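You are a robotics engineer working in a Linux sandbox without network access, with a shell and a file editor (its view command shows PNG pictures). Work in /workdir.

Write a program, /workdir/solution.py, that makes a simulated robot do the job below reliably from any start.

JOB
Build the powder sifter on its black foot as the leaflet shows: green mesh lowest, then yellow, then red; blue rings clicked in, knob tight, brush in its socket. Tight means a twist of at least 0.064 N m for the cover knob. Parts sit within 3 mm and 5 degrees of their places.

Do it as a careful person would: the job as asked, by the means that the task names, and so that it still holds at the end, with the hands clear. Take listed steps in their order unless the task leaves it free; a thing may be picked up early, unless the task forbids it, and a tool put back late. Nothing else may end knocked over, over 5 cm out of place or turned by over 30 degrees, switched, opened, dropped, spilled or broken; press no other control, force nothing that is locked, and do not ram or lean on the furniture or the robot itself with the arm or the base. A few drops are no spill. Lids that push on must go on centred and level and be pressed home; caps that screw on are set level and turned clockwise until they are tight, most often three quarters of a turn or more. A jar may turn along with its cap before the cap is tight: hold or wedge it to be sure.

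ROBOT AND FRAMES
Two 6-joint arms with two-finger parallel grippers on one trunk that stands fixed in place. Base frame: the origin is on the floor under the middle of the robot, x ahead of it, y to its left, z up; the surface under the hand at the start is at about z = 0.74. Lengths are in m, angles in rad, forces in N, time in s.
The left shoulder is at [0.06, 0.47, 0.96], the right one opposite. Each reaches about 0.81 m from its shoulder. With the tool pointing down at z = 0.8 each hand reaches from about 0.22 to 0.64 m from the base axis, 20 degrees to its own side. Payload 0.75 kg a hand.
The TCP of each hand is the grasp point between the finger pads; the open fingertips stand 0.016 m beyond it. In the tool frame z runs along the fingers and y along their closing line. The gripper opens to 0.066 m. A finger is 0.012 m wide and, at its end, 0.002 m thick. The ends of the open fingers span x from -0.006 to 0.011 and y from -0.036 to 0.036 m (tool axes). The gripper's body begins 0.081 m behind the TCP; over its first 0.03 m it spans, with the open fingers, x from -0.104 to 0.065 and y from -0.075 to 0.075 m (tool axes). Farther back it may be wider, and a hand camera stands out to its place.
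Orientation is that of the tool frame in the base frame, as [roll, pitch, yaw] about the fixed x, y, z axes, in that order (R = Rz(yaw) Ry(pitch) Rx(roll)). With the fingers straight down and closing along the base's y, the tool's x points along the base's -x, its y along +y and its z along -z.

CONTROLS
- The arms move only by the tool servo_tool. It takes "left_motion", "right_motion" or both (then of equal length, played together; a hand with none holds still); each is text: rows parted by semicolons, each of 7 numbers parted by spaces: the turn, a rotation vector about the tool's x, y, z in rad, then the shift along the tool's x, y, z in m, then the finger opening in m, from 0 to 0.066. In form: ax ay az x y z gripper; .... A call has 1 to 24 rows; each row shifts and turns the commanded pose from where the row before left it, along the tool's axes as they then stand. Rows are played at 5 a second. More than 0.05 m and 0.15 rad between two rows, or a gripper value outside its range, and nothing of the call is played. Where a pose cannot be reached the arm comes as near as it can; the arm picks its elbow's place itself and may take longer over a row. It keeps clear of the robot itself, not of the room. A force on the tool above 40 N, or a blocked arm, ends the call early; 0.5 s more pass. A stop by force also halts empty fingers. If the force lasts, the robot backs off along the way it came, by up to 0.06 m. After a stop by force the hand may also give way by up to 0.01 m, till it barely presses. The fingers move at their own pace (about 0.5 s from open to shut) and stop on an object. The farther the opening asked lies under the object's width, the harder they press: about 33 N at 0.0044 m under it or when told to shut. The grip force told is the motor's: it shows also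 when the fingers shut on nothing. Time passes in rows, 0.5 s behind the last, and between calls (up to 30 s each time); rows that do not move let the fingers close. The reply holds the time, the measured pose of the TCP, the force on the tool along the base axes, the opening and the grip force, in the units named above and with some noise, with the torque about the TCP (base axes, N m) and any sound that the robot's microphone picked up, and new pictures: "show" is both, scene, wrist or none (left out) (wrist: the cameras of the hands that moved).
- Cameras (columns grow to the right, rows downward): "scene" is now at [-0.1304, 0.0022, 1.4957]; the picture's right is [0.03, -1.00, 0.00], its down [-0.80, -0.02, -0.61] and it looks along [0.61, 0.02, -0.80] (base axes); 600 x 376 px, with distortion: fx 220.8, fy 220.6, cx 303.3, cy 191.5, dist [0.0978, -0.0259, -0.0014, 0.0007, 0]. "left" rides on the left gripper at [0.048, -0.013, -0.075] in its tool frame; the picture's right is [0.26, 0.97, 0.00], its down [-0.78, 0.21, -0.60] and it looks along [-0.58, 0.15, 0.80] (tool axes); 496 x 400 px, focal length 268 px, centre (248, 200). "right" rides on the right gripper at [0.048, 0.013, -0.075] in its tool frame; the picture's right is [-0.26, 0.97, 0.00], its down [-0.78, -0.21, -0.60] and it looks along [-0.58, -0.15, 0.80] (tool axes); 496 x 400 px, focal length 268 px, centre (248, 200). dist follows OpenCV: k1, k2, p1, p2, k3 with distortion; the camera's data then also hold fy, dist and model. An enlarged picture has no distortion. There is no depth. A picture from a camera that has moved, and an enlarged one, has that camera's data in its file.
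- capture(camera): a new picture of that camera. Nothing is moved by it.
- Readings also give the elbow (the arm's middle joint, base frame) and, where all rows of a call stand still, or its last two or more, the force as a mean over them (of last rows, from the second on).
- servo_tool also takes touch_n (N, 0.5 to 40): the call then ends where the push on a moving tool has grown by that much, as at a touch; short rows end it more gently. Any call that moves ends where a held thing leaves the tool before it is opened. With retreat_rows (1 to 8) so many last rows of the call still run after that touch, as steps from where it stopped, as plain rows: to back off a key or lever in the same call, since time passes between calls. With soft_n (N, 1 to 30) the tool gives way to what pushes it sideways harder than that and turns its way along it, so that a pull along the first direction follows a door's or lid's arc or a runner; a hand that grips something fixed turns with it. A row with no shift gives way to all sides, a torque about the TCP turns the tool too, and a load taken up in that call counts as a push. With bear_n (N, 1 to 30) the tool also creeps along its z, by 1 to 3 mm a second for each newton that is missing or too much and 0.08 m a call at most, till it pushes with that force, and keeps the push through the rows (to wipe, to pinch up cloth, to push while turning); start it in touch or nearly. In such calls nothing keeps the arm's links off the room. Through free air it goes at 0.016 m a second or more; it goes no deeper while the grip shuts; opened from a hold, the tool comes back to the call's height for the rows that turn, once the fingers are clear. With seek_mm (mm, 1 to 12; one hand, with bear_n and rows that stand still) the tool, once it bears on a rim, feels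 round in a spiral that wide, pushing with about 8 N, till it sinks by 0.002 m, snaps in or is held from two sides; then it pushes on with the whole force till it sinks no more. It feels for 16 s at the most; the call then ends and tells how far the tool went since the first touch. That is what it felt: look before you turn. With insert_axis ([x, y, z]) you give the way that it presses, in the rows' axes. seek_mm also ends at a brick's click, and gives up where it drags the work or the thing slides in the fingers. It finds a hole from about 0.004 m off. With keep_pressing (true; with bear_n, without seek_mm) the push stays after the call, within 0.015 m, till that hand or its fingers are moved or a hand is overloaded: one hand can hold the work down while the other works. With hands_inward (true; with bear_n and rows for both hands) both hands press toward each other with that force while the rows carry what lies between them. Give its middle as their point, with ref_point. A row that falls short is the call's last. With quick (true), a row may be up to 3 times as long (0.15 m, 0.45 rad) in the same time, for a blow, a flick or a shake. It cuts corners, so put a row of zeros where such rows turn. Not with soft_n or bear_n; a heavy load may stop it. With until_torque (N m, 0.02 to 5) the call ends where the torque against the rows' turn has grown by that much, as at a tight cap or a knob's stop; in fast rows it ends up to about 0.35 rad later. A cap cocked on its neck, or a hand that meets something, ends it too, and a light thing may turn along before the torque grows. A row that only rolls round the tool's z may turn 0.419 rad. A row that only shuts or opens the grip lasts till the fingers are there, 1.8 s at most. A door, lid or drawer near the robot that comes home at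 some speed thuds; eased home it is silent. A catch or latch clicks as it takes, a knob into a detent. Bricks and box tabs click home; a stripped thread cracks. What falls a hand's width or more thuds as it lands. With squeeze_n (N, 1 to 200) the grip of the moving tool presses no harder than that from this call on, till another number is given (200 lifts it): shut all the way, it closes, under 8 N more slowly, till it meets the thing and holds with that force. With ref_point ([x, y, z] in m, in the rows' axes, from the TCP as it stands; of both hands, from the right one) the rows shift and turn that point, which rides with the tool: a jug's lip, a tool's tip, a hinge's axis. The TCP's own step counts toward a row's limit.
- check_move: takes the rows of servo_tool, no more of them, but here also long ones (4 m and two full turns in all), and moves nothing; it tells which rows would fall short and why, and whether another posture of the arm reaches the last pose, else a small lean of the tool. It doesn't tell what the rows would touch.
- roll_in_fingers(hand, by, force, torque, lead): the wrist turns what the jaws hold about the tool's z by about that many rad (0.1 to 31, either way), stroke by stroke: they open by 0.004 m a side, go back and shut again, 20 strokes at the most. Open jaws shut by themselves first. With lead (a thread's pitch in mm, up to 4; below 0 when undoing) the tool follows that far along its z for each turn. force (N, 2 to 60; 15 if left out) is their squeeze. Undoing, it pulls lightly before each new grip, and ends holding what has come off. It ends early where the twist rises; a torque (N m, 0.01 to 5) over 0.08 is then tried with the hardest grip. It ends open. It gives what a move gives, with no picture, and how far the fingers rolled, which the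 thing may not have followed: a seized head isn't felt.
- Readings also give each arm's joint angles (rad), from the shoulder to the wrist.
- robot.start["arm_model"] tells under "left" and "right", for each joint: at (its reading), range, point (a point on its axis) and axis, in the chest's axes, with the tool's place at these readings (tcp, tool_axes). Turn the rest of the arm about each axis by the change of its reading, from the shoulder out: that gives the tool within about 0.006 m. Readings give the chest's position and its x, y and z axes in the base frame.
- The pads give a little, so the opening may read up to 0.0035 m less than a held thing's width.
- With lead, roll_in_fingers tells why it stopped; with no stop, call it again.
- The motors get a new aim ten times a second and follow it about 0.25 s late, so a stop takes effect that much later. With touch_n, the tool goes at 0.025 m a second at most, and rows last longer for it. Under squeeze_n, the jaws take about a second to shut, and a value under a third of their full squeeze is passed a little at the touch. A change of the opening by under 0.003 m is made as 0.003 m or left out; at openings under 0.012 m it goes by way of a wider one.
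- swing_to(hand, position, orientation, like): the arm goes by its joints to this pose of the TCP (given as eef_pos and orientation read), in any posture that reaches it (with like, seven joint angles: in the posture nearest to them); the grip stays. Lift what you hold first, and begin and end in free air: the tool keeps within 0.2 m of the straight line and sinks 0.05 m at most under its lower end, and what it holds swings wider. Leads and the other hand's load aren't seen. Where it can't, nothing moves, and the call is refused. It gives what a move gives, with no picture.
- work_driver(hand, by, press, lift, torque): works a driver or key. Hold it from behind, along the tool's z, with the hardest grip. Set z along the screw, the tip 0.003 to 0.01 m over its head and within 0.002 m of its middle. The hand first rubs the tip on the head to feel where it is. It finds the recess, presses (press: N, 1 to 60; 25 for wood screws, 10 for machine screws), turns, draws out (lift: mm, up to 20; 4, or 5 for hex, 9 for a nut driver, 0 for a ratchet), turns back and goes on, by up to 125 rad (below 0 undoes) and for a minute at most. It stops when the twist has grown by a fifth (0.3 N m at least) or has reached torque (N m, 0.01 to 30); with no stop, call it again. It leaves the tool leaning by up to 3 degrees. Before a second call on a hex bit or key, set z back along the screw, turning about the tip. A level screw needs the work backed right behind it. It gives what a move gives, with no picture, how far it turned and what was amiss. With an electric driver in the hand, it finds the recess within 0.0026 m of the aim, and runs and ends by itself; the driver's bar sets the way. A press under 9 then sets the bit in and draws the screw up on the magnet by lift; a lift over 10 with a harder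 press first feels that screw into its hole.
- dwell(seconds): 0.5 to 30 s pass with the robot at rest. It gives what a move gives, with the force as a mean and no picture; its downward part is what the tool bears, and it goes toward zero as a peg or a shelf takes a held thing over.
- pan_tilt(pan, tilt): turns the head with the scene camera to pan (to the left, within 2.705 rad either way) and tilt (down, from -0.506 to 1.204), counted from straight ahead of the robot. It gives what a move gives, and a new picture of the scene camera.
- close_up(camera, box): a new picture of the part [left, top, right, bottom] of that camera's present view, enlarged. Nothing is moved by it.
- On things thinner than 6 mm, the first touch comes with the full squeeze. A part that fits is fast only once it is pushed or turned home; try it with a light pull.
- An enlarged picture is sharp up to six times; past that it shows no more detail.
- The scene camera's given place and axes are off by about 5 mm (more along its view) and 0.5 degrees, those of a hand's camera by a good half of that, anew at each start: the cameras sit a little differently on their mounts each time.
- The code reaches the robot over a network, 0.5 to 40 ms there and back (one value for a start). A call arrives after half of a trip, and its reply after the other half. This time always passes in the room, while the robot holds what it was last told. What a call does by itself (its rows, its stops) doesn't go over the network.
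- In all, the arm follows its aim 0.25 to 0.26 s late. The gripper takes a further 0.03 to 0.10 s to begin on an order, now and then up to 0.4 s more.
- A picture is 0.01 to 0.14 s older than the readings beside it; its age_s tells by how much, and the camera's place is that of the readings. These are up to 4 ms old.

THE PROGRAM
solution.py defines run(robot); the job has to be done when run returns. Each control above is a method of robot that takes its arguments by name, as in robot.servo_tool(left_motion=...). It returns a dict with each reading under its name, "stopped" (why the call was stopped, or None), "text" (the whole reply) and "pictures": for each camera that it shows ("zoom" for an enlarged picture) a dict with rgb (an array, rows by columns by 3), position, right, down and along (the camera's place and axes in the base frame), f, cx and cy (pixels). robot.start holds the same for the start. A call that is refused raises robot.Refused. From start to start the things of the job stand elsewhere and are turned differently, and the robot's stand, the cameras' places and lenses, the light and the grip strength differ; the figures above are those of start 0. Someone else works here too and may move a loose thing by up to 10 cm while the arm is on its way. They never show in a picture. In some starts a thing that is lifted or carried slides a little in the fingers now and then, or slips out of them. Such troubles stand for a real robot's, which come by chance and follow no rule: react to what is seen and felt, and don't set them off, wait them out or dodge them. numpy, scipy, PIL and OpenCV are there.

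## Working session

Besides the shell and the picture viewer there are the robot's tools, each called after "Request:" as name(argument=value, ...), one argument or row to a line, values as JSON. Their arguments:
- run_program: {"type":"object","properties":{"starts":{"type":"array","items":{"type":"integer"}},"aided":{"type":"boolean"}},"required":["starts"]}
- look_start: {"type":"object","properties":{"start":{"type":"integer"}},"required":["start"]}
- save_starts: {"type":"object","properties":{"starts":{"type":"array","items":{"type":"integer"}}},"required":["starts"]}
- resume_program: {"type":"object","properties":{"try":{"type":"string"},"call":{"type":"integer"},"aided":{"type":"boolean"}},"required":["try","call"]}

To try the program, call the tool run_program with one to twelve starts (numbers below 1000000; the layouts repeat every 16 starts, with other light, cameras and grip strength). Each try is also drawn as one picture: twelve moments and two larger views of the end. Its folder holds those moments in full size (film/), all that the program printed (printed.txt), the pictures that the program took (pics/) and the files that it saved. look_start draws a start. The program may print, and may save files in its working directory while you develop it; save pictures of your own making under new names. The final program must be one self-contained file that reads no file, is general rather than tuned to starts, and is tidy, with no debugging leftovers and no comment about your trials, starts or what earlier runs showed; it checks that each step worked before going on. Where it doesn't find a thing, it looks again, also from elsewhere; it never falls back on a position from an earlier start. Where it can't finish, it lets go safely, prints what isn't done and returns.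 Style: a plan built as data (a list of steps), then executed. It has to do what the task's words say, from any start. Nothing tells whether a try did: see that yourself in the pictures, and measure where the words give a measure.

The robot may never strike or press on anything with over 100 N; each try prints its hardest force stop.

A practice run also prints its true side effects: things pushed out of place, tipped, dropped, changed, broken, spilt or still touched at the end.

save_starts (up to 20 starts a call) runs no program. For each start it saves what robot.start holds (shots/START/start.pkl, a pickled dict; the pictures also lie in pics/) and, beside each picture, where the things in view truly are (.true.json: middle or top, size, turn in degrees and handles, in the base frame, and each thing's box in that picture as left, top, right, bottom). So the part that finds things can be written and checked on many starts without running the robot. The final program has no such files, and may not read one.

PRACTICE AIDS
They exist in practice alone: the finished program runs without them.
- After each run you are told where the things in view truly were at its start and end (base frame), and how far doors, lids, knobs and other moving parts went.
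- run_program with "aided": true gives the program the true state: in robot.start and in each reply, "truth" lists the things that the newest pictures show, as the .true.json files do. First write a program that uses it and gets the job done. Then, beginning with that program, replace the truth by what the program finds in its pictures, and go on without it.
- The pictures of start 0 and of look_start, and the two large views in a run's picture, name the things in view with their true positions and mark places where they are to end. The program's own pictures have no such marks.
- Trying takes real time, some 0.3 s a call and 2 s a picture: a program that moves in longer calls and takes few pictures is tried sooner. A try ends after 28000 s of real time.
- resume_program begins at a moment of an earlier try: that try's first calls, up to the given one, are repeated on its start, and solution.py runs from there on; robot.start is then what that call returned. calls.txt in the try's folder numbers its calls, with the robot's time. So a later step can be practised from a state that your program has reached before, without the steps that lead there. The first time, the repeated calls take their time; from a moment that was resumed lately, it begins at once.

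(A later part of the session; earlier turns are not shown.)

Request:
run_program(
  starts=[600,601,602,603,604,605,606,607,608,609,610,611],
)

```text
start 600: the program ran to its end; ended at 1385 s after 1151 calls; force stops 0; side effects: none; picture: runs/025_start600/film.png
truly, at the start (base frame, m): sifter pan middle [0.65, 0.125, 0.77], turned -90.0 degrees; sifter frame middle [0.407, 0.057, 0.77], turned -27.0 degrees; green fine mesh middle [0.403, -0.126, 0.763], turned 139.0 degrees; lump sweeper middle [0.53, 0.146, 0.759], turned -48.0 degrees; sifter frame middle [0.411, 0.213, 0.77], turned -173.0 degrees; yellow medium mesh middle [0.451, -0.403, 0.763], turned 0.0 degrees; lump sweeper middle [0.532, 0.306, 0.759], turned 26.0 degrees; sifter frame middle [0.515, 0.451, 0.768], turned 13.0 degrees; red coarse mesh middle [0.391, -0.268, 0.763], turned 168.0 degrees; lump sweeper middle [0.532, -0.182, 0.759], turned 38.0 degrees; sifter cover middle [0.65, 0.253, 0.769], turned -90.0 degrees; sieve brush middle [0.65, 0.381, 0.811], turned -90.0 degrees; blue clamp ring middle [0.65, -0.145, 0.762], turned -90.0 degrees; blue clamp ring middle [0.65, -0.273, 0.762], turned -90.0 degrees; blue clamp ring middle [0.669, -0.434, 0.762], turned -66.0 degrees; cover knob middle [0.564, -0.326, 0.761], turned 56.0 degrees
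truly, at the end (base frame, m): sifter pan middle [0.589, -0.009, 0.784], turned -132.0 degrees; sifter frame middle [0.589, -0.01, 0.814], turned 19.0 degrees; sifter frame middle [0.589, -0.01, 0.856], turned -80.0 degrees; sifter frame middle [0.589, -0.01, 0.898], turned -101.0 degrees; sifter cover middle [0.589, -0.009, 0.938], turned -132.0 degrees; sieve brush middle [0.505, -0.009, 0.825], turned -31.0 degrees; blue clamp ring middle [0.589, -0.01, 0.876], turned -32.0 degrees; blue clamp ring middle [0.589, -0.01, 0.918], turned -40.0 degrees; blue clamp ring middle [0.589, -0.01, 0.834], turned -6.0 degrees; cover knob middle [0.589, -0.009, 0.953], turned -46.0 degrees
The sifter is built.

start 601: the program ran to its end; ended at 864 s after 724 calls; force stops 0; side effects: none; picture: runs/025_start601/film.png
truly, at the start (base frame, m): sifter pan middle [0.6, 0.075, 0.77], turned -90.0 degrees; sifter frame middle [0.354, 0.009, 0.77], turned 170.0 degrees; green fine mesh middle [0.38, -0.195, 0.763], turned -90.0 degrees; lump sweeper middle [0.476, 0.136, 0.759], turned 5.0 degrees; sifter frame middle [0.38, 0.203, 0.77], turned -90.0 degrees; yellow medium mesh middle [0.368, -0.501, 0.763], turned 24.0 degrees; lump sweeper middle [0.518, 0.31, 0.759], turned 33.0 degrees; sifter frame middle [0.38, 0.331, 0.77], turned -90.0 degrees; red coarse mesh middle [0.37, -0.343, 0.763], turned 19.0 degrees; lump sweeper middle [0.476, -0.483, 0.759], turned 171.0 degrees; sifter cover middle [0.6, 0.203, 0.769], turned -90.0 degrees; sieve brush middle [0.6, 0.331, 0.811], turned -90.0 degrees; blue clamp ring middle [0.6, -0.195, 0.762], turned -90.0 degrees; blue clamp ring middle [0.6, -0.323, 0.762], turned -90.0 degrees;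 blue clamp ring middle [0.615, -0.513, 0.761], turned 175.0 degrees; cover knob middle [0.381, -0.11, 0.761], turned -121.0 degrees
truly, at the end (base frame, m): sifter pan middle [0.539, -0.059, 0.784], turned -133.0 degrees; sifter frame middle [0.538, -0.058, 0.814], turned -133.0 degrees; lump sweeper middle [0.536, -0.063, 0.873], turned -94.0 degrees; sifter frame middle [0.536, -0.056, 0.898], turned 23.0 degrees; yellow medium mesh middle [0.537, -0.056, 0.873], turned 156.0 degrees; sifter frame middle [0.537, -0.057, 0.856], turned -77.0 degrees; sifter cover middle [0.537, -0.055, 0.938], turned -79.0 degrees; sieve brush middle [0.6, 0.331, 0.811], turned -90.0 degrees; blue clamp ring middle [0.536, -0.056, 0.918], turned -36.0 degrees; blue clamp ring middle [0.537, -0.057, 0.876], turned -29.0 degrees; blue clamp ring middle [0.538, -0.058, 0.834], turned -54.0 degrees; cover knob middle [0.381, -0.11, 0.761], turned -121.0 degrees
Stopped, as the ring is not seen in its place. Not done: cover, knob, brush.

start 602: the program ran to its end; ended at 1271 s after 1079 calls; force stops 0; side effects: none; picture: runs/025_start602/film.png
truly, at the start (base frame, m): sifter pan middle [0.504, 0.293, 0.77], turned 178.0 degrees; sifter frame middle [0.331, 0.054, 0.77], turned -2.0 degrees; green fine mesh middle [0.368, -0.085, 0.763], turned -70.0 degrees; lump sweeper middle [0.436, 0.153, 0.759], turned -104.0 degrees; sifter frame middle [0.363, 0.284, 0.77], turned 135.0 degrees; yellow medium mesh middle [0.379, -0.418, 0.761], turned 129.0 degrees; lump sweeper middle [0.521, 0.436, 0.759], turned 138.0 degrees; sifter frame middle [0.337, 0.487, 0.766], turned 69.0 degrees; red coarse mesh middle [0.346, -0.211, 0.763], turned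 86.0 degrees; lump sweeper middle [0.481, -0.127, 0.759], turned -153.0 degrees; sifter cover middle [0.647, 0.337, 0.769], turned 12.0 degrees; sieve brush middle [0.6, 0.431, 0.811], turned -90.0 degrees; blue clamp ring middle [0.6, -0.095, 0.762], turned -90.0 degrees; blue clamp ring middle [0.6, -0.223, 0.762], turned -90.0 degrees; blue clamp ring middle [0.597, -0.389, 0.762], turned 79.0 degrees; cover knob middle [0.44, -0.239, 0.761], turned 52.0 degrees
truly, at the end (base frame, m): sifter pan middle [0.539, 0.04, 0.784], turned -104.0 degrees; sifter frame middle [0.539, 0.04, 0.856], turned 53.0 degrees; sifter frame middle [0.54, 0.04, 0.814], turned -138.0 degrees; sifter frame middle [0.54, 0.04, 0.898], turned 84.0 degrees; sifter cover middle [0.54, 0.039, 0.938], turned -164.0 degrees; sieve brush middle [0.456, 0.04, 0.825], turned -11.0 degrees; blue clamp ring middle [0.54, 0.04, 0.918], turned -141.0 degrees; blue clamp ring middle [0.54, 0.04, 0.834], turned -34.0 degrees; blue clamp ring middle [0.539, 0.04, 0.876], turned 152.0 degrees; cover knob middle [0.54, 0.039, 0.953], turned -113.0 degrees
The sifter is built.

start 603: the program ran to its end; ended at 1333 s after 1114 calls; force stops 0; side effects: none; picture: runs/025_start603/film.png
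truly, at the start (base frame, m): sifter pan middle [0.364, -0.103, 0.77], turned -71.0 degrees; sifter frame middle [0.38, 0.025, 0.77], turned -90.0 degrees; green fine mesh middle [0.38, -0.245, 0.763], turned -90.0 degrees; lump sweeper middle [0.478, -0.238, 0.759], turned 82.0 degrees; sifter frame middle [0.38, 0.153, 0.77], turned -90.0 degrees; yellow medium mesh middle [0.467, -0.541, 0.763], turned 2.0 degrees; lump sweeper middle [0.497, 0.343, 0.759], turned 114.0 degrees; sifter frame middle [0.347, 0.348, 0.766], turned 40.0 degrees; red coarse mesh middle [0.38, -0.373, 0.763], turned -90.0 degrees; lump sweeper middle [0.342, -0.531, 0.759], turned -106.0 degrees; sifter cover middle [0.509, 0.069, 0.769], turned -67.0 degrees; sieve brush middle [0.6, 0.281, 0.811], turned -90.0 degrees; blue clamp ring middle [0.6, -0.245, 0.762], turned -90.0 degrees; blue clamp ring middle [0.6, -0.373, 0.762], turned -90.0 degrees; blue clamp ring middle [0.668, -0.531, 0.758], turned 167.0 degrees; cover knob middle [0.434, -0.456, 0.761], turned -26.0 degrees
truly, at the end (base frame, m): sifter pan middle [0.539, -0.11, 0.784], turned -3.0 degrees; sifter frame middle [0.538, -0.111, 0.814], turned -89.0 degrees; sifter frame middle [0.539, -0.11, 0.856], turned -151.0 degrees; sifter frame middle [0.539, -0.11, 0.898], turned -95.0 degrees; sifter cover middle [0.54, -0.11, 0.938], turned 137.0 degrees; sieve brush middle [0.455, -0.11, 0.825], turned -37.0 degrees; blue clamp ring middle [0.539, -0.11, 0.876], turned -110.0 degrees; blue clamp ring middle [0.538, -0.111, 0.834], turned 62.0 degrees; blue clamp ring middle [0.539, -0.11, 0.918], turned -113.0 degrees; cover knob middle [0.54, -0.11, 0.953], turned -44.0 degrees
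The sifter is built.

start 604: the program ran to its end; ended at 1166 s after 972 calls; force stops 0; side effects: none; picture: runs/025_start604/film.png
truly, at the start (base frame, m): sifter pan middle [0.6, 0.075, 0.77], turned -90.0 degrees; sifter frame middle [0.335, 0.058, 0.77], turned -7.0 degrees; green fine mesh middle [0.332, -0.091, 0.763], turned 66.0 degrees; lump sweeper middle [0.457, 0.057, 0.759], turned -172.0 degrees; sifter frame middle [0.38, 0.203, 0.77], turned -90.0 degrees; yellow medium mesh middle [0.38, -0.475, 0.763], turned -22.0 degrees; lump sweeper middle [0.547, 0.396, 0.759], turned 75.0 degrees; sifter frame middle [0.38, 0.331, 0.77], turned -90.0 degrees; red coarse mesh middle [0.38, -0.323, 0.763], turned -90.0 degrees; lump sweeper middle [0.443, -0.207, 0.759], turned -50.0 degrees; sifter cover middle [0.639, 0.234, 0.769], turned 59.0 degrees; sieve brush middle [0.6, 0.331, 0.811], turned -90.0 degrees; blue clamp ring middle [0.6, -0.195, 0.762], turned -90.0 degrees; blue clamp ring middle [0.6, -0.323, 0.762], turned -90.0 degrees; blue clamp ring middle [0.653, -0.517, 0.757], turned 148.0 degrees; cover knob middle [0.505, -0.425, 0.761], turned -57.0 degrees
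truly, at the end (base frame, m): sifter pan middle [0.54, -0.061, 0.784], turned -141.0 degrees; sifter frame middle [0.539, -0.06, 0.814], turned -14.0 degrees; sifter frame middle [0.54, -0.06, 0.856], turned -6.0 degrees; sifter frame middle [0.541, -0.06, 0.898], turned -137.0 degrees; sifter cover middle [0.541, -0.059, 0.938], turned -74.0 degrees; sieve brush middle [0.455, -0.061, 0.826], turned -27.0 degrees; blue clamp ring middle [0.54, -0.06, 0.876], turned -105.0 degrees; blue clamp ring middle [0.539, -0.06, 0.834], turned -24.0 degrees; blue clamp ring middle [0.541, -0.06, 0.918], turned 173.0 degrees; cover knob middle [0.541, -0.059, 0.953], turned -167.0 degrees
The sifter is built.

start 605: the program ran to its end; ended at 1140 s after 960 calls; force stops 0; side effects: none; picture: runs/025_start605/film.png
truly, at the start (base frame, m): sifter pan middle [0.6, 0.125, 0.77], turned -90.0 degrees; sifter frame middle [0.343, 0.051, 0.77], turned 56.0 degrees; green fine mesh middle [0.346, -0.099, 0.763], turned -161.0 degrees; lump sweeper middle [0.498, 0.216, 0.759], turned 0.0 degrees; sifter frame middle [0.38, 0.253, 0.77], turned -90.0 degrees; yellow medium mesh middle [0.387, -0.438, 0.763], turned 71.0 degrees; lump sweeper middle [0.531, 0.377, 0.759], turned -137.0 degrees; sifter frame middle [0.398, 0.453, 0.768], turned -21.0 degrees; red coarse mesh middle [0.329, -0.266, 0.763], turned -22.0 degrees; lump sweeper middle [0.453, -0.236, 0.759], turned 7.0 degrees; sifter cover middle [0.6, 0.253, 0.769], turned -90.0 degrees; sieve brush middle [0.6, 0.381, 0.811], turned -90.0 degrees; blue clamp ring middle [0.6, -0.145, 0.762], turned -90.0 degrees; blue clamp ring middle [0.6, -0.273, 0.762], turned -90.0 degrees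; blue clamp ring middle [0.652, -0.413, 0.762], turned 63.0 degrees; cover knob middle [0.529, -0.389, 0.761], turned -128.0 degrees
truly, at the end (base frame, m): sifter pan middle [0.539, -0.01, 0.784], turned -165.0 degrees; sifter frame middle [0.538, -0.01, 0.856], turned 66.0 degrees; sifter frame middle [0.539, -0.009, 0.814], turned -33.0 degrees; sifter frame middle [0.539, -0.009, 0.898], turned 143.0 degrees; sifter cover middle [0.54, -0.009, 0.938], turned 70.0 degrees; sieve brush middle [0.456, -0.009, 0.825], turned -1.0 degrees; blue clamp ring middle [0.538, -0.01, 0.876], turned -103.0 degrees; blue clamp ring middle [0.539, -0.009, 0.834], turned -38.0 degrees; blue clamp ring middle [0.539, -0.009, 0.918], turned 71.0 degrees; cover knob middle [0.54, -0.009, 0.953], turned -150.0 degrees
The sifter is built.

start 606: the program ran to its end; ended at 1184 s after 962 calls; force stops 0; side effects: none; picture: runs/025_start606/film.png
truly, at the start (base frame, m): sifter pan middle [0.6, 0.175, 0.77], turned -90.0 degrees; sifter frame middle [0.38, 0.175, 0.77], turned -90.0 degrees; green fine mesh middle [0.353, 0.04, 0.763], turned 78.0 degrees; lump sweeper middle [0.52, 0.306, 0.759], turned 142.0 degrees; sifter frame middle [0.38, 0.331, 0.77], turned 107.0 degrees; yellow medium mesh middle [0.414, -0.419, 0.761], turned 178.0 degrees; lump sweeper middle [0.515, 0.423, 0.759], turned -88.0 degrees; sifter frame middle [0.35, 0.491, 0.767], turned -91.0 degrees; red coarse mesh middle [0.377, -0.194, 0.763], turned 95.0 degrees; lump sweeper middle [0.483, -0.214, 0.759], turned -20.0 degrees; sifter cover middle [0.658, 0.351, 0.769], turned -177.0 degrees; sieve brush middle [0.6, 0.431, 0.811], turned -90.0 degrees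; blue clamp ring middle [0.6, -0.095, 0.762], turned -90.0 degrees; blue clamp ring middle [0.6, -0.223, 0.762], turned -90.0 degrees; blue clamp ring middle [0.664, -0.359, 0.761], turned 114.0 degrees; cover knob middle [0.518, -0.364, 0.761], turned 148.0 degrees
truly, at the end (base frame, m): sifter pan middle [0.539, 0.04, 0.784], turned -125.0 degrees; sifter frame middle [0.54, 0.041, 0.856], turned 3.0 degrees; sifter frame middle [0.54, 0.041, 0.814], turned -174.0 degrees; sifter frame middle [0.54, 0.041, 0.898], turned -91.0 degrees; sifter cover middle [0.54, 0.041, 0.938], turned -14.0 degrees; sieve brush middle [0.456, 0.041, 0.825], turned -9.0 degrees; blue clamp ring middle [0.54, 0.041, 0.918], turned -72.0 degrees; blue clamp ring middle [0.54, 0.041, 0.876], turned -22.0 degrees; blue clamp ring middle [0.54, 0.041, 0.834], turned 169.0 degrees; cover knob middle [0.54, 0.041, 0.953], turned -26.0 degrees
The sifter is built.

start 607: the program ran to its end; ended at 1193 s after 989 calls; force stops 0; side effects: none; picture: runs/025_start607/film.png
truly, at the start (base frame, m): sifter pan middle [0.376, 0.118, 0.77], turned -1.0 degrees; sifter frame middle [0.354, -0.014, 0.77], turned 101.0 degrees; green fine mesh middle [0.38, -0.145, 0.763], turned -90.0 degrees; lump sweeper middle [0.492, 0.412, 0.759], turned 110.0 degrees; sifter frame middle [0.595, 0.148, 0.77], turned 104.0 degrees; yellow medium mesh middle [0.353, -0.437, 0.763], turned -168.0 degrees; lump sweeper middle [0.446, 0.289, 0.759], turned 131.0 degrees; sifter frame middle [0.356, 0.403, 0.77], turned -8.0 degrees; red coarse mesh middle [0.38, -0.273, 0.763], turned -90.0 degrees; lump sweeper middle [0.538, -0.43, 0.759], turned 36.0 degrees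; sifter cover middle [0.654, 0.298, 0.769], turned 86.0 degrees; sieve brush middle [0.6, 0.381, 0.811], turned -90.0 degrees; blue clamp ring middle [0.6, -0.145, 0.762], turned -90.0 degrees; blue clamp ring middle [0.6, -0.273, 0.762], turned -90.0 degrees; blue clamp ring middle [0.669, -0.445, 0.757], turned 58.0 degrees; cover knob middle [0.49, -0.287, 0.761], turned 32.0 degrees
truly, at the end (base frame, m): sifter pan middle [0.54, -0.011, 0.784], turned -6.0 degrees; sifter frame middle [0.539, -0.011, 0.814], turned 167.0 degrees; sifter frame middle [0.539, -0.01, 0.856], turned 92.0 degrees; sifter frame middle [0.54, -0.01, 0.898], turned 28.0 degrees; sifter cover middle [0.54, -0.01, 0.938], turned -160.0 degrees; sieve brush middle [0.456, -0.009, 0.825], turned -11.0 degrees; blue clamp ring middle [0.539, -0.01, 0.876], turned -96.0 degrees; blue clamp ring middle [0.539, -0.011, 0.834], turned -110.0 degrees; blue clamp ring middle [0.54, -0.01, 0.918], turned 110.0 degrees; cover knob middle [0.54, -0.01, 0.953], turned -14.0 degrees
The sifter is built.

start 608: the program ran to its end; ended at 1191 s after 959 calls; force stops 0; side effects: none; picture: runs/025_start608/film.png
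truly, at the start (base frame, m): sifter pan middle [0.55, 0.025, 0.77], turned -90.0 degrees; sifter frame middle [0.33, 0.025, 0.77], turned -90.0 degrees; green fine mesh middle [0.292, -0.212, 0.763], turned 30.0 degrees; lump sweeper middle [0.293, -0.086, 0.759], turned 28.0 degrees; sifter frame middle [0.33, 0.153, 0.77], turned -90.0 degrees; yellow medium mesh middle [0.373, -0.529, 0.763], turned -6.0 degrees; lump sweeper middle [0.451, 0.353, 0.753], turned 150.0 degrees; sifter frame middle [0.33, 0.281, 0.77], turned -90.0 degrees; red coarse mesh middle [0.307, -0.358, 0.763], turned 102.0 degrees; lump sweeper middle [0.44, -0.273, 0.759], turned 133.0 degrees; sifter cover middle [0.55, 0.153, 0.769], turned -90.0 degrees; sieve brush middle [0.55, 0.281, 0.811], turned -90.0 degrees; blue clamp ring middle [0.55, -0.245, 0.762], turned -90.0 degrees; blue clamp ring middle [0.55, -0.373, 0.762], turned -90.0 degrees; blue clamp ring middle [0.586, -0.519, 0.762], turned -49.0 degrees; cover knob middle [0.468, -0.418, 0.761], turned -178.0 degrees
truly, at the end (base frame, m): sifter pan middle [0.489, -0.111, 0.784], turned -62.0 degrees; sifter frame middle [0.488, -0.11, 0.814], turned -89.0 degrees; sifter frame middle [0.488, -0.11, 0.856], turned -111.0 degrees; sifter frame middle [0.489, -0.109, 0.898], turned -158.0 degrees; sifter cover middle [0.49, -0.109, 0.938], turned 143.0 degrees; sieve brush middle [0.406, -0.109, 0.825], turned -9.0 degrees; blue clamp ring middle [0.488, -0.11, 0.834], turned -50.0 degrees; blue clamp ring middle [0.488, -0.11, 0.876], turned -45.0 degrees; blue clamp ring middle [0.489, -0.109, 0.918], turned -90.0 degrees; cover knob middle [0.49, -0.109, 0.953], turned 91.0 degrees
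The sifter is built.

start 609: the program ran to its end; ended at 1195 s after 982 calls; force stops 0; side effects: none; picture: runs/025_start609/film.png
truly, at the start (base frame, m): sifter pan middle [0.6, 0.125, 0.77], turned -90.0 degrees; sifter frame middle [0.363, 0.079, 0.77], turned 94.0 degrees; green fine mesh middle [0.336, -0.057, 0.763], turned 53.0 degrees; lump sweeper middle [0.491, 0.168, 0.759], turned -102.0 degrees; sifter frame middle [0.333, 0.249, 0.77], turned 8.0 degrees; yellow medium mesh middle [0.436, -0.424, 0.763], turned 28.0 degrees; lump sweeper middle [0.494, 0.409, 0.759], turned -117.0 degrees; sifter frame middle [0.38, 0.381, 0.77], turned -90.0 degrees; red coarse mesh middle [0.345, -0.251, 0.763], turned 87.0 degrees; lump sweeper middle [0.318, -0.362, 0.759], turned 119.0 degrees; sifter cover middle [0.545, 0.29, 0.769], turned -98.0 degrees; sieve brush middle [0.6, 0.381, 0.811], turned -90.0 degrees; blue clamp ring middle [0.6, -0.145, 0.762], turned -90.0 degrees; blue clamp ring middle [0.6, -0.273, 0.762], turned -90.0 degrees; blue clamp ring middle [0.609, -0.436, 0.762], turned -109.0 degrees; cover knob middle [0.488, -0.112, 0.761], turned -92.0 degrees
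truly, at the end (base frame, m): sifter pan middle [0.539, -0.01, 0.784], turned -135.0 degrees; sifter frame middle [0.539, -0.01, 0.814], turned 79.0 degrees; sifter frame middle [0.538, -0.01, 0.856], turned 45.0 degrees; sifter frame middle [0.539, -0.01, 0.898], turned -101.0 degrees; sifter cover middle [0.54, -0.01, 0.938], turned -24.0 degrees; sieve brush middle [0.456, -0.009, 0.825], turned -12.0 degrees; blue clamp ring middle [0.539, -0.01, 0.918], turned -132.0 degrees; blue clamp ring middle [0.538, -0.01, 0.876], turned -56.0 degrees; blue clamp ring middle [0.539, -0.01, 0.834], turned -155.0 degrees; cover knob middle [0.54, -0.01, 0.953], turned 18.0 degrees
The sifter is built.

start 610: the program ran to its end; ended at 1237 s after 1015 calls; force stops 0; side effects: none; picture: runs/025_start610/film.png
truly, at the start (base frame, m): sifter pan middle [0.6, 0.125, 0.77], turned -90.0 degrees; sifter frame middle [0.334, 0.093, 0.77], turned 35.0 degrees; green fine mesh middle [0.341, -0.091, 0.763], turned -59.0 degrees; lump sweeper middle [0.666, 0.438, 0.757], turned -151.0 degrees; sifter frame middle [0.38, 0.253, 0.77], turned -90.0 degrees; yellow medium mesh middle [0.369, -0.45, 0.763], turned 85.0 degrees; lump sweeper middle [0.483, 0.44, 0.759], turned 110.0 degrees; sifter frame middle [0.346, 0.448, 0.766], turned -98.0 degrees; red coarse mesh middle [0.348, -0.234, 0.763], turned 136.0 degrees; lump sweeper middle [0.489, -0.184, 0.759], turned 81.0 degrees; sifter cover middle [0.495, 0.269, 0.769], turned 179.0 degrees; sieve brush middle [0.6, 0.381, 0.811], turned -90.0 degrees; blue clamp ring middle [0.6, -0.145, 0.762], turned -90.0 degrees; blue clamp ring middle [0.6, -0.273, 0.762], turned -90.0 degrees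; blue clamp ring middle [0.591, -0.416, 0.762], turned 163.0 degrees; cover knob middle [0.474, -0.375, 0.761], turned 31.0 degrees
truly, at the end (base frame, m): sifter pan middle [0.539, -0.01, 0.784], turned -123.0 degrees; sifter frame middle [0.539, -0.011, 0.814], turned 57.0 degrees; sifter frame middle [0.54, -0.011, 0.856], turned -17.0 degrees; sifter frame middle [0.54, -0.009, 0.898], turned -151.0 degrees; sifter cover middle [0.54, -0.008, 0.938], turned -5.0 degrees; sieve brush middle [0.456, -0.01, 0.826], turned -12.0 degrees; blue clamp ring middle [0.54, -0.011, 0.876], turned -82.0 degrees; blue clamp ring middle [0.539, -0.011, 0.834], turned -9.0 degrees; blue clamp ring middle [0.54, -0.009, 0.918], turned -126.0 degrees; cover knob middle [0.54, -0.008, 0.953], turned 70.0 degrees
The sifter is built.

start 611: the program ran to its end; ended at 1149 s after 939 calls; force stops 0; side effects: none; picture: runs/025_start611/film.png
truly, at the start (base frame, m): sifter pan middle [0.6, 0.125, 0.77], turned -90.0 degrees; sifter frame middle [0.336, 0.126, 0.77], turned -84.0 degrees; green fine mesh middle [0.333, -0.143, 0.763], turned -137.0 degrees; lump sweeper middle [0.488, 0.401, 0.759], turned 56.0 degrees; sifter frame middle [0.38, 0.253, 0.77], turned -90.0 degrees; yellow medium mesh middle [0.344, -0.431, 0.763], turned 148.0 degrees; lump sweeper middle [0.459, 0.107, 0.759], turned -1.0 degrees; sifter frame middle [0.38, 0.381, 0.77], turned -90.0 degrees; red coarse mesh middle [0.356, -0.292, 0.763], turned -62.0 degrees; lump sweeper middle [0.373, 0.003, 0.759], turned 106.0 degrees; sifter cover middle [0.572, 0.259, 0.769], turned -157.0 degrees; sieve brush middle [0.6, 0.381, 0.811], turned -90.0 degrees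; blue clamp ring middle [0.6, -0.145, 0.762], turned -90.0 degrees; blue clamp ring middle [0.6, -0.273, 0.762], turned -90.0 degrees; blue clamp ring middle [0.59, -0.442, 0.762], turned -106.0 degrees; cover knob middle [0.463, -0.453, 0.761], turned 14.0 degrees
truly, at the end (base frame, m): sifter pan middle [0.539, -0.01, 0.784], turned -122.0 degrees; sifter frame middle [0.54, -0.009, 0.814], turned -75.0 degrees; sifter frame middle [0.54, -0.01, 0.856], turned -19.0 degrees; sifter frame middle [0.541, -0.01, 0.898], turned -73.0 degrees; sifter cover middle [0.54, -0.01, 0.938], turned -37.0 degrees; sieve brush middle [0.456, -0.009, 0.825], turned -11.0 degrees; blue clamp ring middle [0.54, -0.01, 0.876], turned -110.0 degrees; blue clamp ring middle [0.54, -0.009, 0.834], turned -18.0 degrees; blue clamp ring middle [0.541, -0.01, 0.918], turned -59.0 degrees; cover knob middle [0.54, -0.01, 0.953], turned -22.0 degrees
The sifter is built.
```

View /workdir/runs/025_start601/film.png

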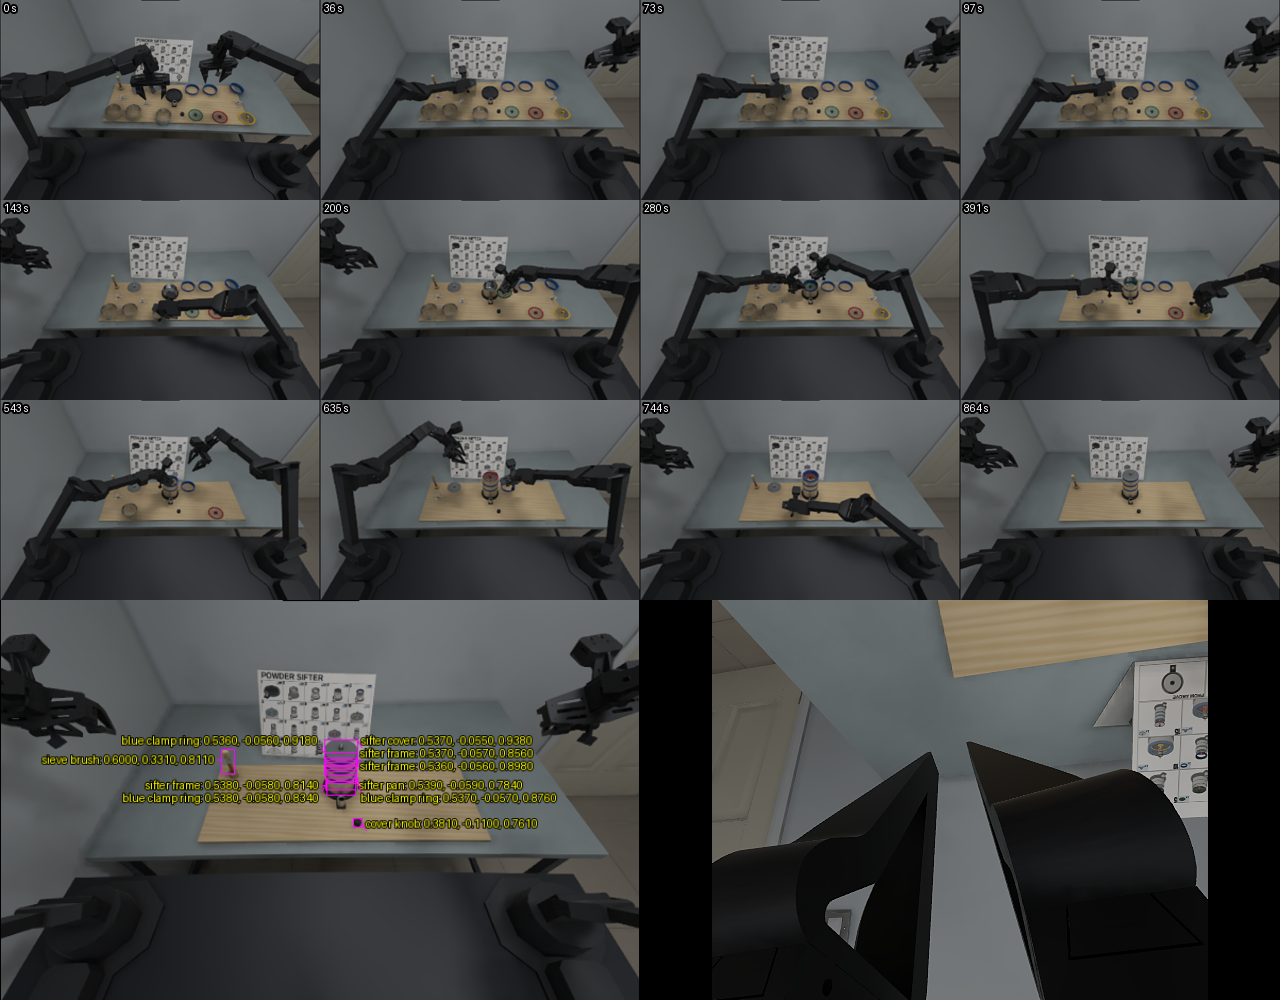

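View /workdir/runs/025_start604/film.png

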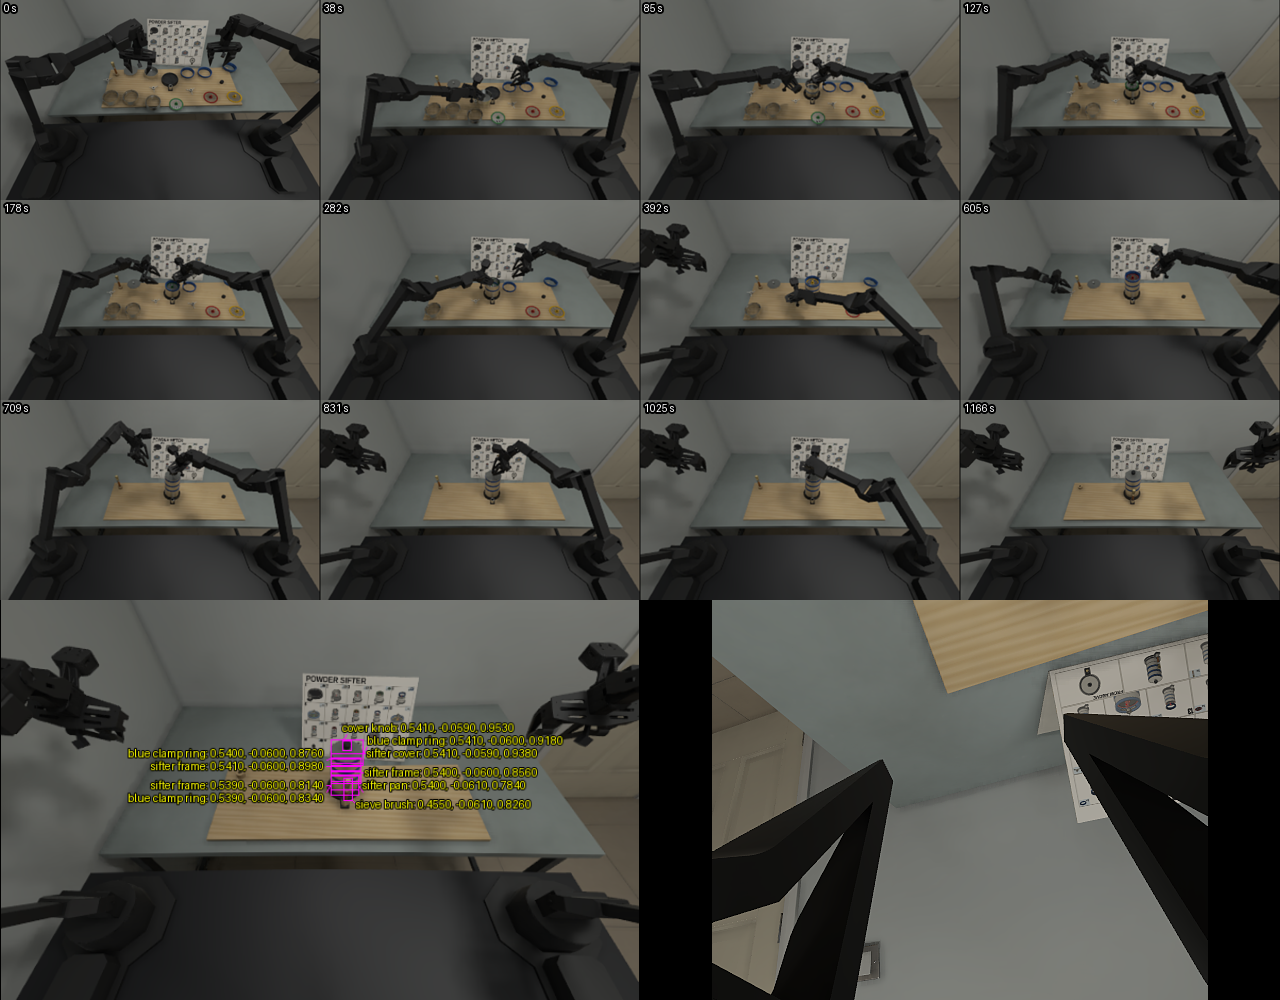

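```bash
cd /workdir/runs/025_start601; cat printed.txt | tail; wc -l calls.txt; tail -n 60 calls.txt | cut -c1-220; ls pics | tail -n 30
```

```text
Stopped, as the ring is not seen in its place. Not done: cover, knob, brush.
720 calls.txt
661 792.5 s close_up
662 794.8 s swing_to
663 796.1 s servo_tool
664 796.1 s close_up
665 797.6 s swing_to
666 800.7 s servo_tool
667 800.7 s close_up
668 803.9 s servo_tool
669 803.9 s close_up
670 805.6 s servo_tool
671 805.6 s close_up
672 806.5 s servo_tool
673 808.0 s servo_tool
674 809.5 s servo_tool
675 811.0 s swing_to
676 814.1 s servo_tool
677 816.8 s servo_tool
678 818.1 s servo_tool
679 819.6 s servo_tool
680 821.6 s swing_to
681 823.2 s swing_to
682 824.5 s servo_tool
683 824.5 s close_up
684 825.6 s swing_to
685 828.7 s servo_tool
686 828.7 s close_up
687 831.9 s servo_tool
688 831.9 s close_up
689 833.5 s servo_tool
690 833.5 s close_up
691 834.3 s servo_tool
692 835.8 s servo_tool
693 837.3 s servo_tool
694 838.8 s swing_to
695 840.6 s swing_to
696 842.8 s swing_to
697 843.9 s servo_tool
698 843.9 s close_up
699 844.2 s close_up
700 845.1 s swing_to
701 846.5 s swing_to
702 846.5 s close_up
703 850.3 s servo_tool
704 851.4 s servo_tool
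705 853.4 s swing_to
706 854.9 s swing_to
707 854.9 s close_up
708 856.0 s swing_to
709 856.0 s close_up
710 857.2 s swing_to
711 857.2 s close_up
712 858.3 s swing_to
713 858.3 s close_up
714 859.5 s swing_to
715 859.5 s close_up
716 860.6 s swing_to
717 860.6 s close_up
718 861.7 s swing_to
719 861.7 s close_up
720 863.9 s swing_to
727_zoom.json
727_zoom.png
739_zoom.json
739_zoom.png
743_zoom.json
743_zoom.png
745_zoom.json
745_zoom.png
747_zoom.json
747_zoom.png
755_zoom.json
755_zoom.png
756_zoom.json
756_zoom.png
759_zoom.json
759_zoom.png
764_zoom.json
764_zoom.png
766_zoom.json
766_zoom.png
768_zoom.json
768_zoom.png
770_zoom.json
770_zoom.png
772_zoom.json
772_zoom.png
774_zoom.json
774_zoom.png
776_zoom.json
776_zoom.png
```

```bash
cd /workdir/dev; wc -l src/*.py; grep -n "not seen in its place" -r src; cat src/$(ls src | tail -n 1)
```

```text
   136 src/a_head.py
   105 src/b_parts.py
   258 src/c_vision.py
   286 src/d_arm.py
   259 src/e_room.py
   111 src/f_survey.py
   369 src/g_place.py
   493 src/h_work.py
    57 src/z_main.py
  2074 total
src/g_place.py:75:            raise Setback('the %s is not seen in its place' % mark.shape.name)


# -------------------------------------------------------------------- plan

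class Step:
    """One part to add, with lengths in mm.

    seat is the height of its underside over that of its base, depth the way from first touch down
    to the seat, play how far off the middle it may be lowered, and left the way left as it is let go.
    The cameras take their bearings from the marks, which are the base if none are named.
    """

    def __init__(self, shape, base, seat, depth, play, left=1.5, colour=None, marks=(), clicks=False, screws=False,
                 least_lean=0):
        self.shape, self.base, self.colour, self.marks = shape, base, colour, marks or (base,)
        self.seat, self.depth, self.play, self.left = seat * MM, depth * MM, play * MM, left * MM
        self.clicks, self.screws = clicks, screws
        self.slant = (2.5 if shape.small else 1.3) * DEG
        self.grips = list(product(LEANS[LEANS >= least_lean * DEG], (-1, 1) if shape.pinch_radius else (0,)))
        self.kind = (shape, colour)
        self.name = ' '.join(filter(None, (colour, shape.name)))

    def sits(self, pose, seat):
        """Whether a part seen at the pose is in its seat; one that screws on need only be on its thread."""
        x, y, z = pose.p - seat.p
        highest = (8 if self.screws else 3.5 if self.shape.small else 2.5) * MM
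        return np.hypot(x, y) < 6 * MM and -4 * MM < z < highest and pose.tilt < 1.8 * self.slant


def sieve(colour, base, seat):
    return [Step(FRAME, base, seat, 7, 0.9),
            Step(MESH, FRAME, 25, 12, 0.7, colour=colour),
            Step(RING, FRAME, 29.7, 7.3, 0.8, left=2.5, clicks=True),
            Step(SWEEPER, MESH, 4, 18, 1.2, left=7, marks=(RING,))]


PLAN = [Step(PAN, FOOT, 14.4, 8.3, 1.0),
        *sieve('green', PAN, 29), *sieve('yellow', RING, 12.3), *sieve('red', RING, 12.3),
        Step(COVER, RING, 13.3, 6, 0.9),
        Step(KNOB, COVER, 23, 11, 0.9, left=6, screws=True),
        Step(BRUSH, SOCKET, -2.5, 29, 1.1, left=6, marks=(FOOT, SOCKET), least_lean=29)]


def run(robot):
    builder = Builder(robot, PLAN)
    try:
        builder.persist(builder.get_bearings)
        for step in PLAN:
            log('STEP', step.name)  #DBG
            builder.persist(builder.add, step)
        print('The sifter is built.')
    except Setback as setback:
        print('Stopped, as %s. Not done: %s.' % (setback, ', '.join(step.name for step in builder.left_to_do)))
    try:
        builder.persist(builder.stand_down)
    except Setback as setback:
        print('The hands could not be taken away, as %s.' % setback)
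```

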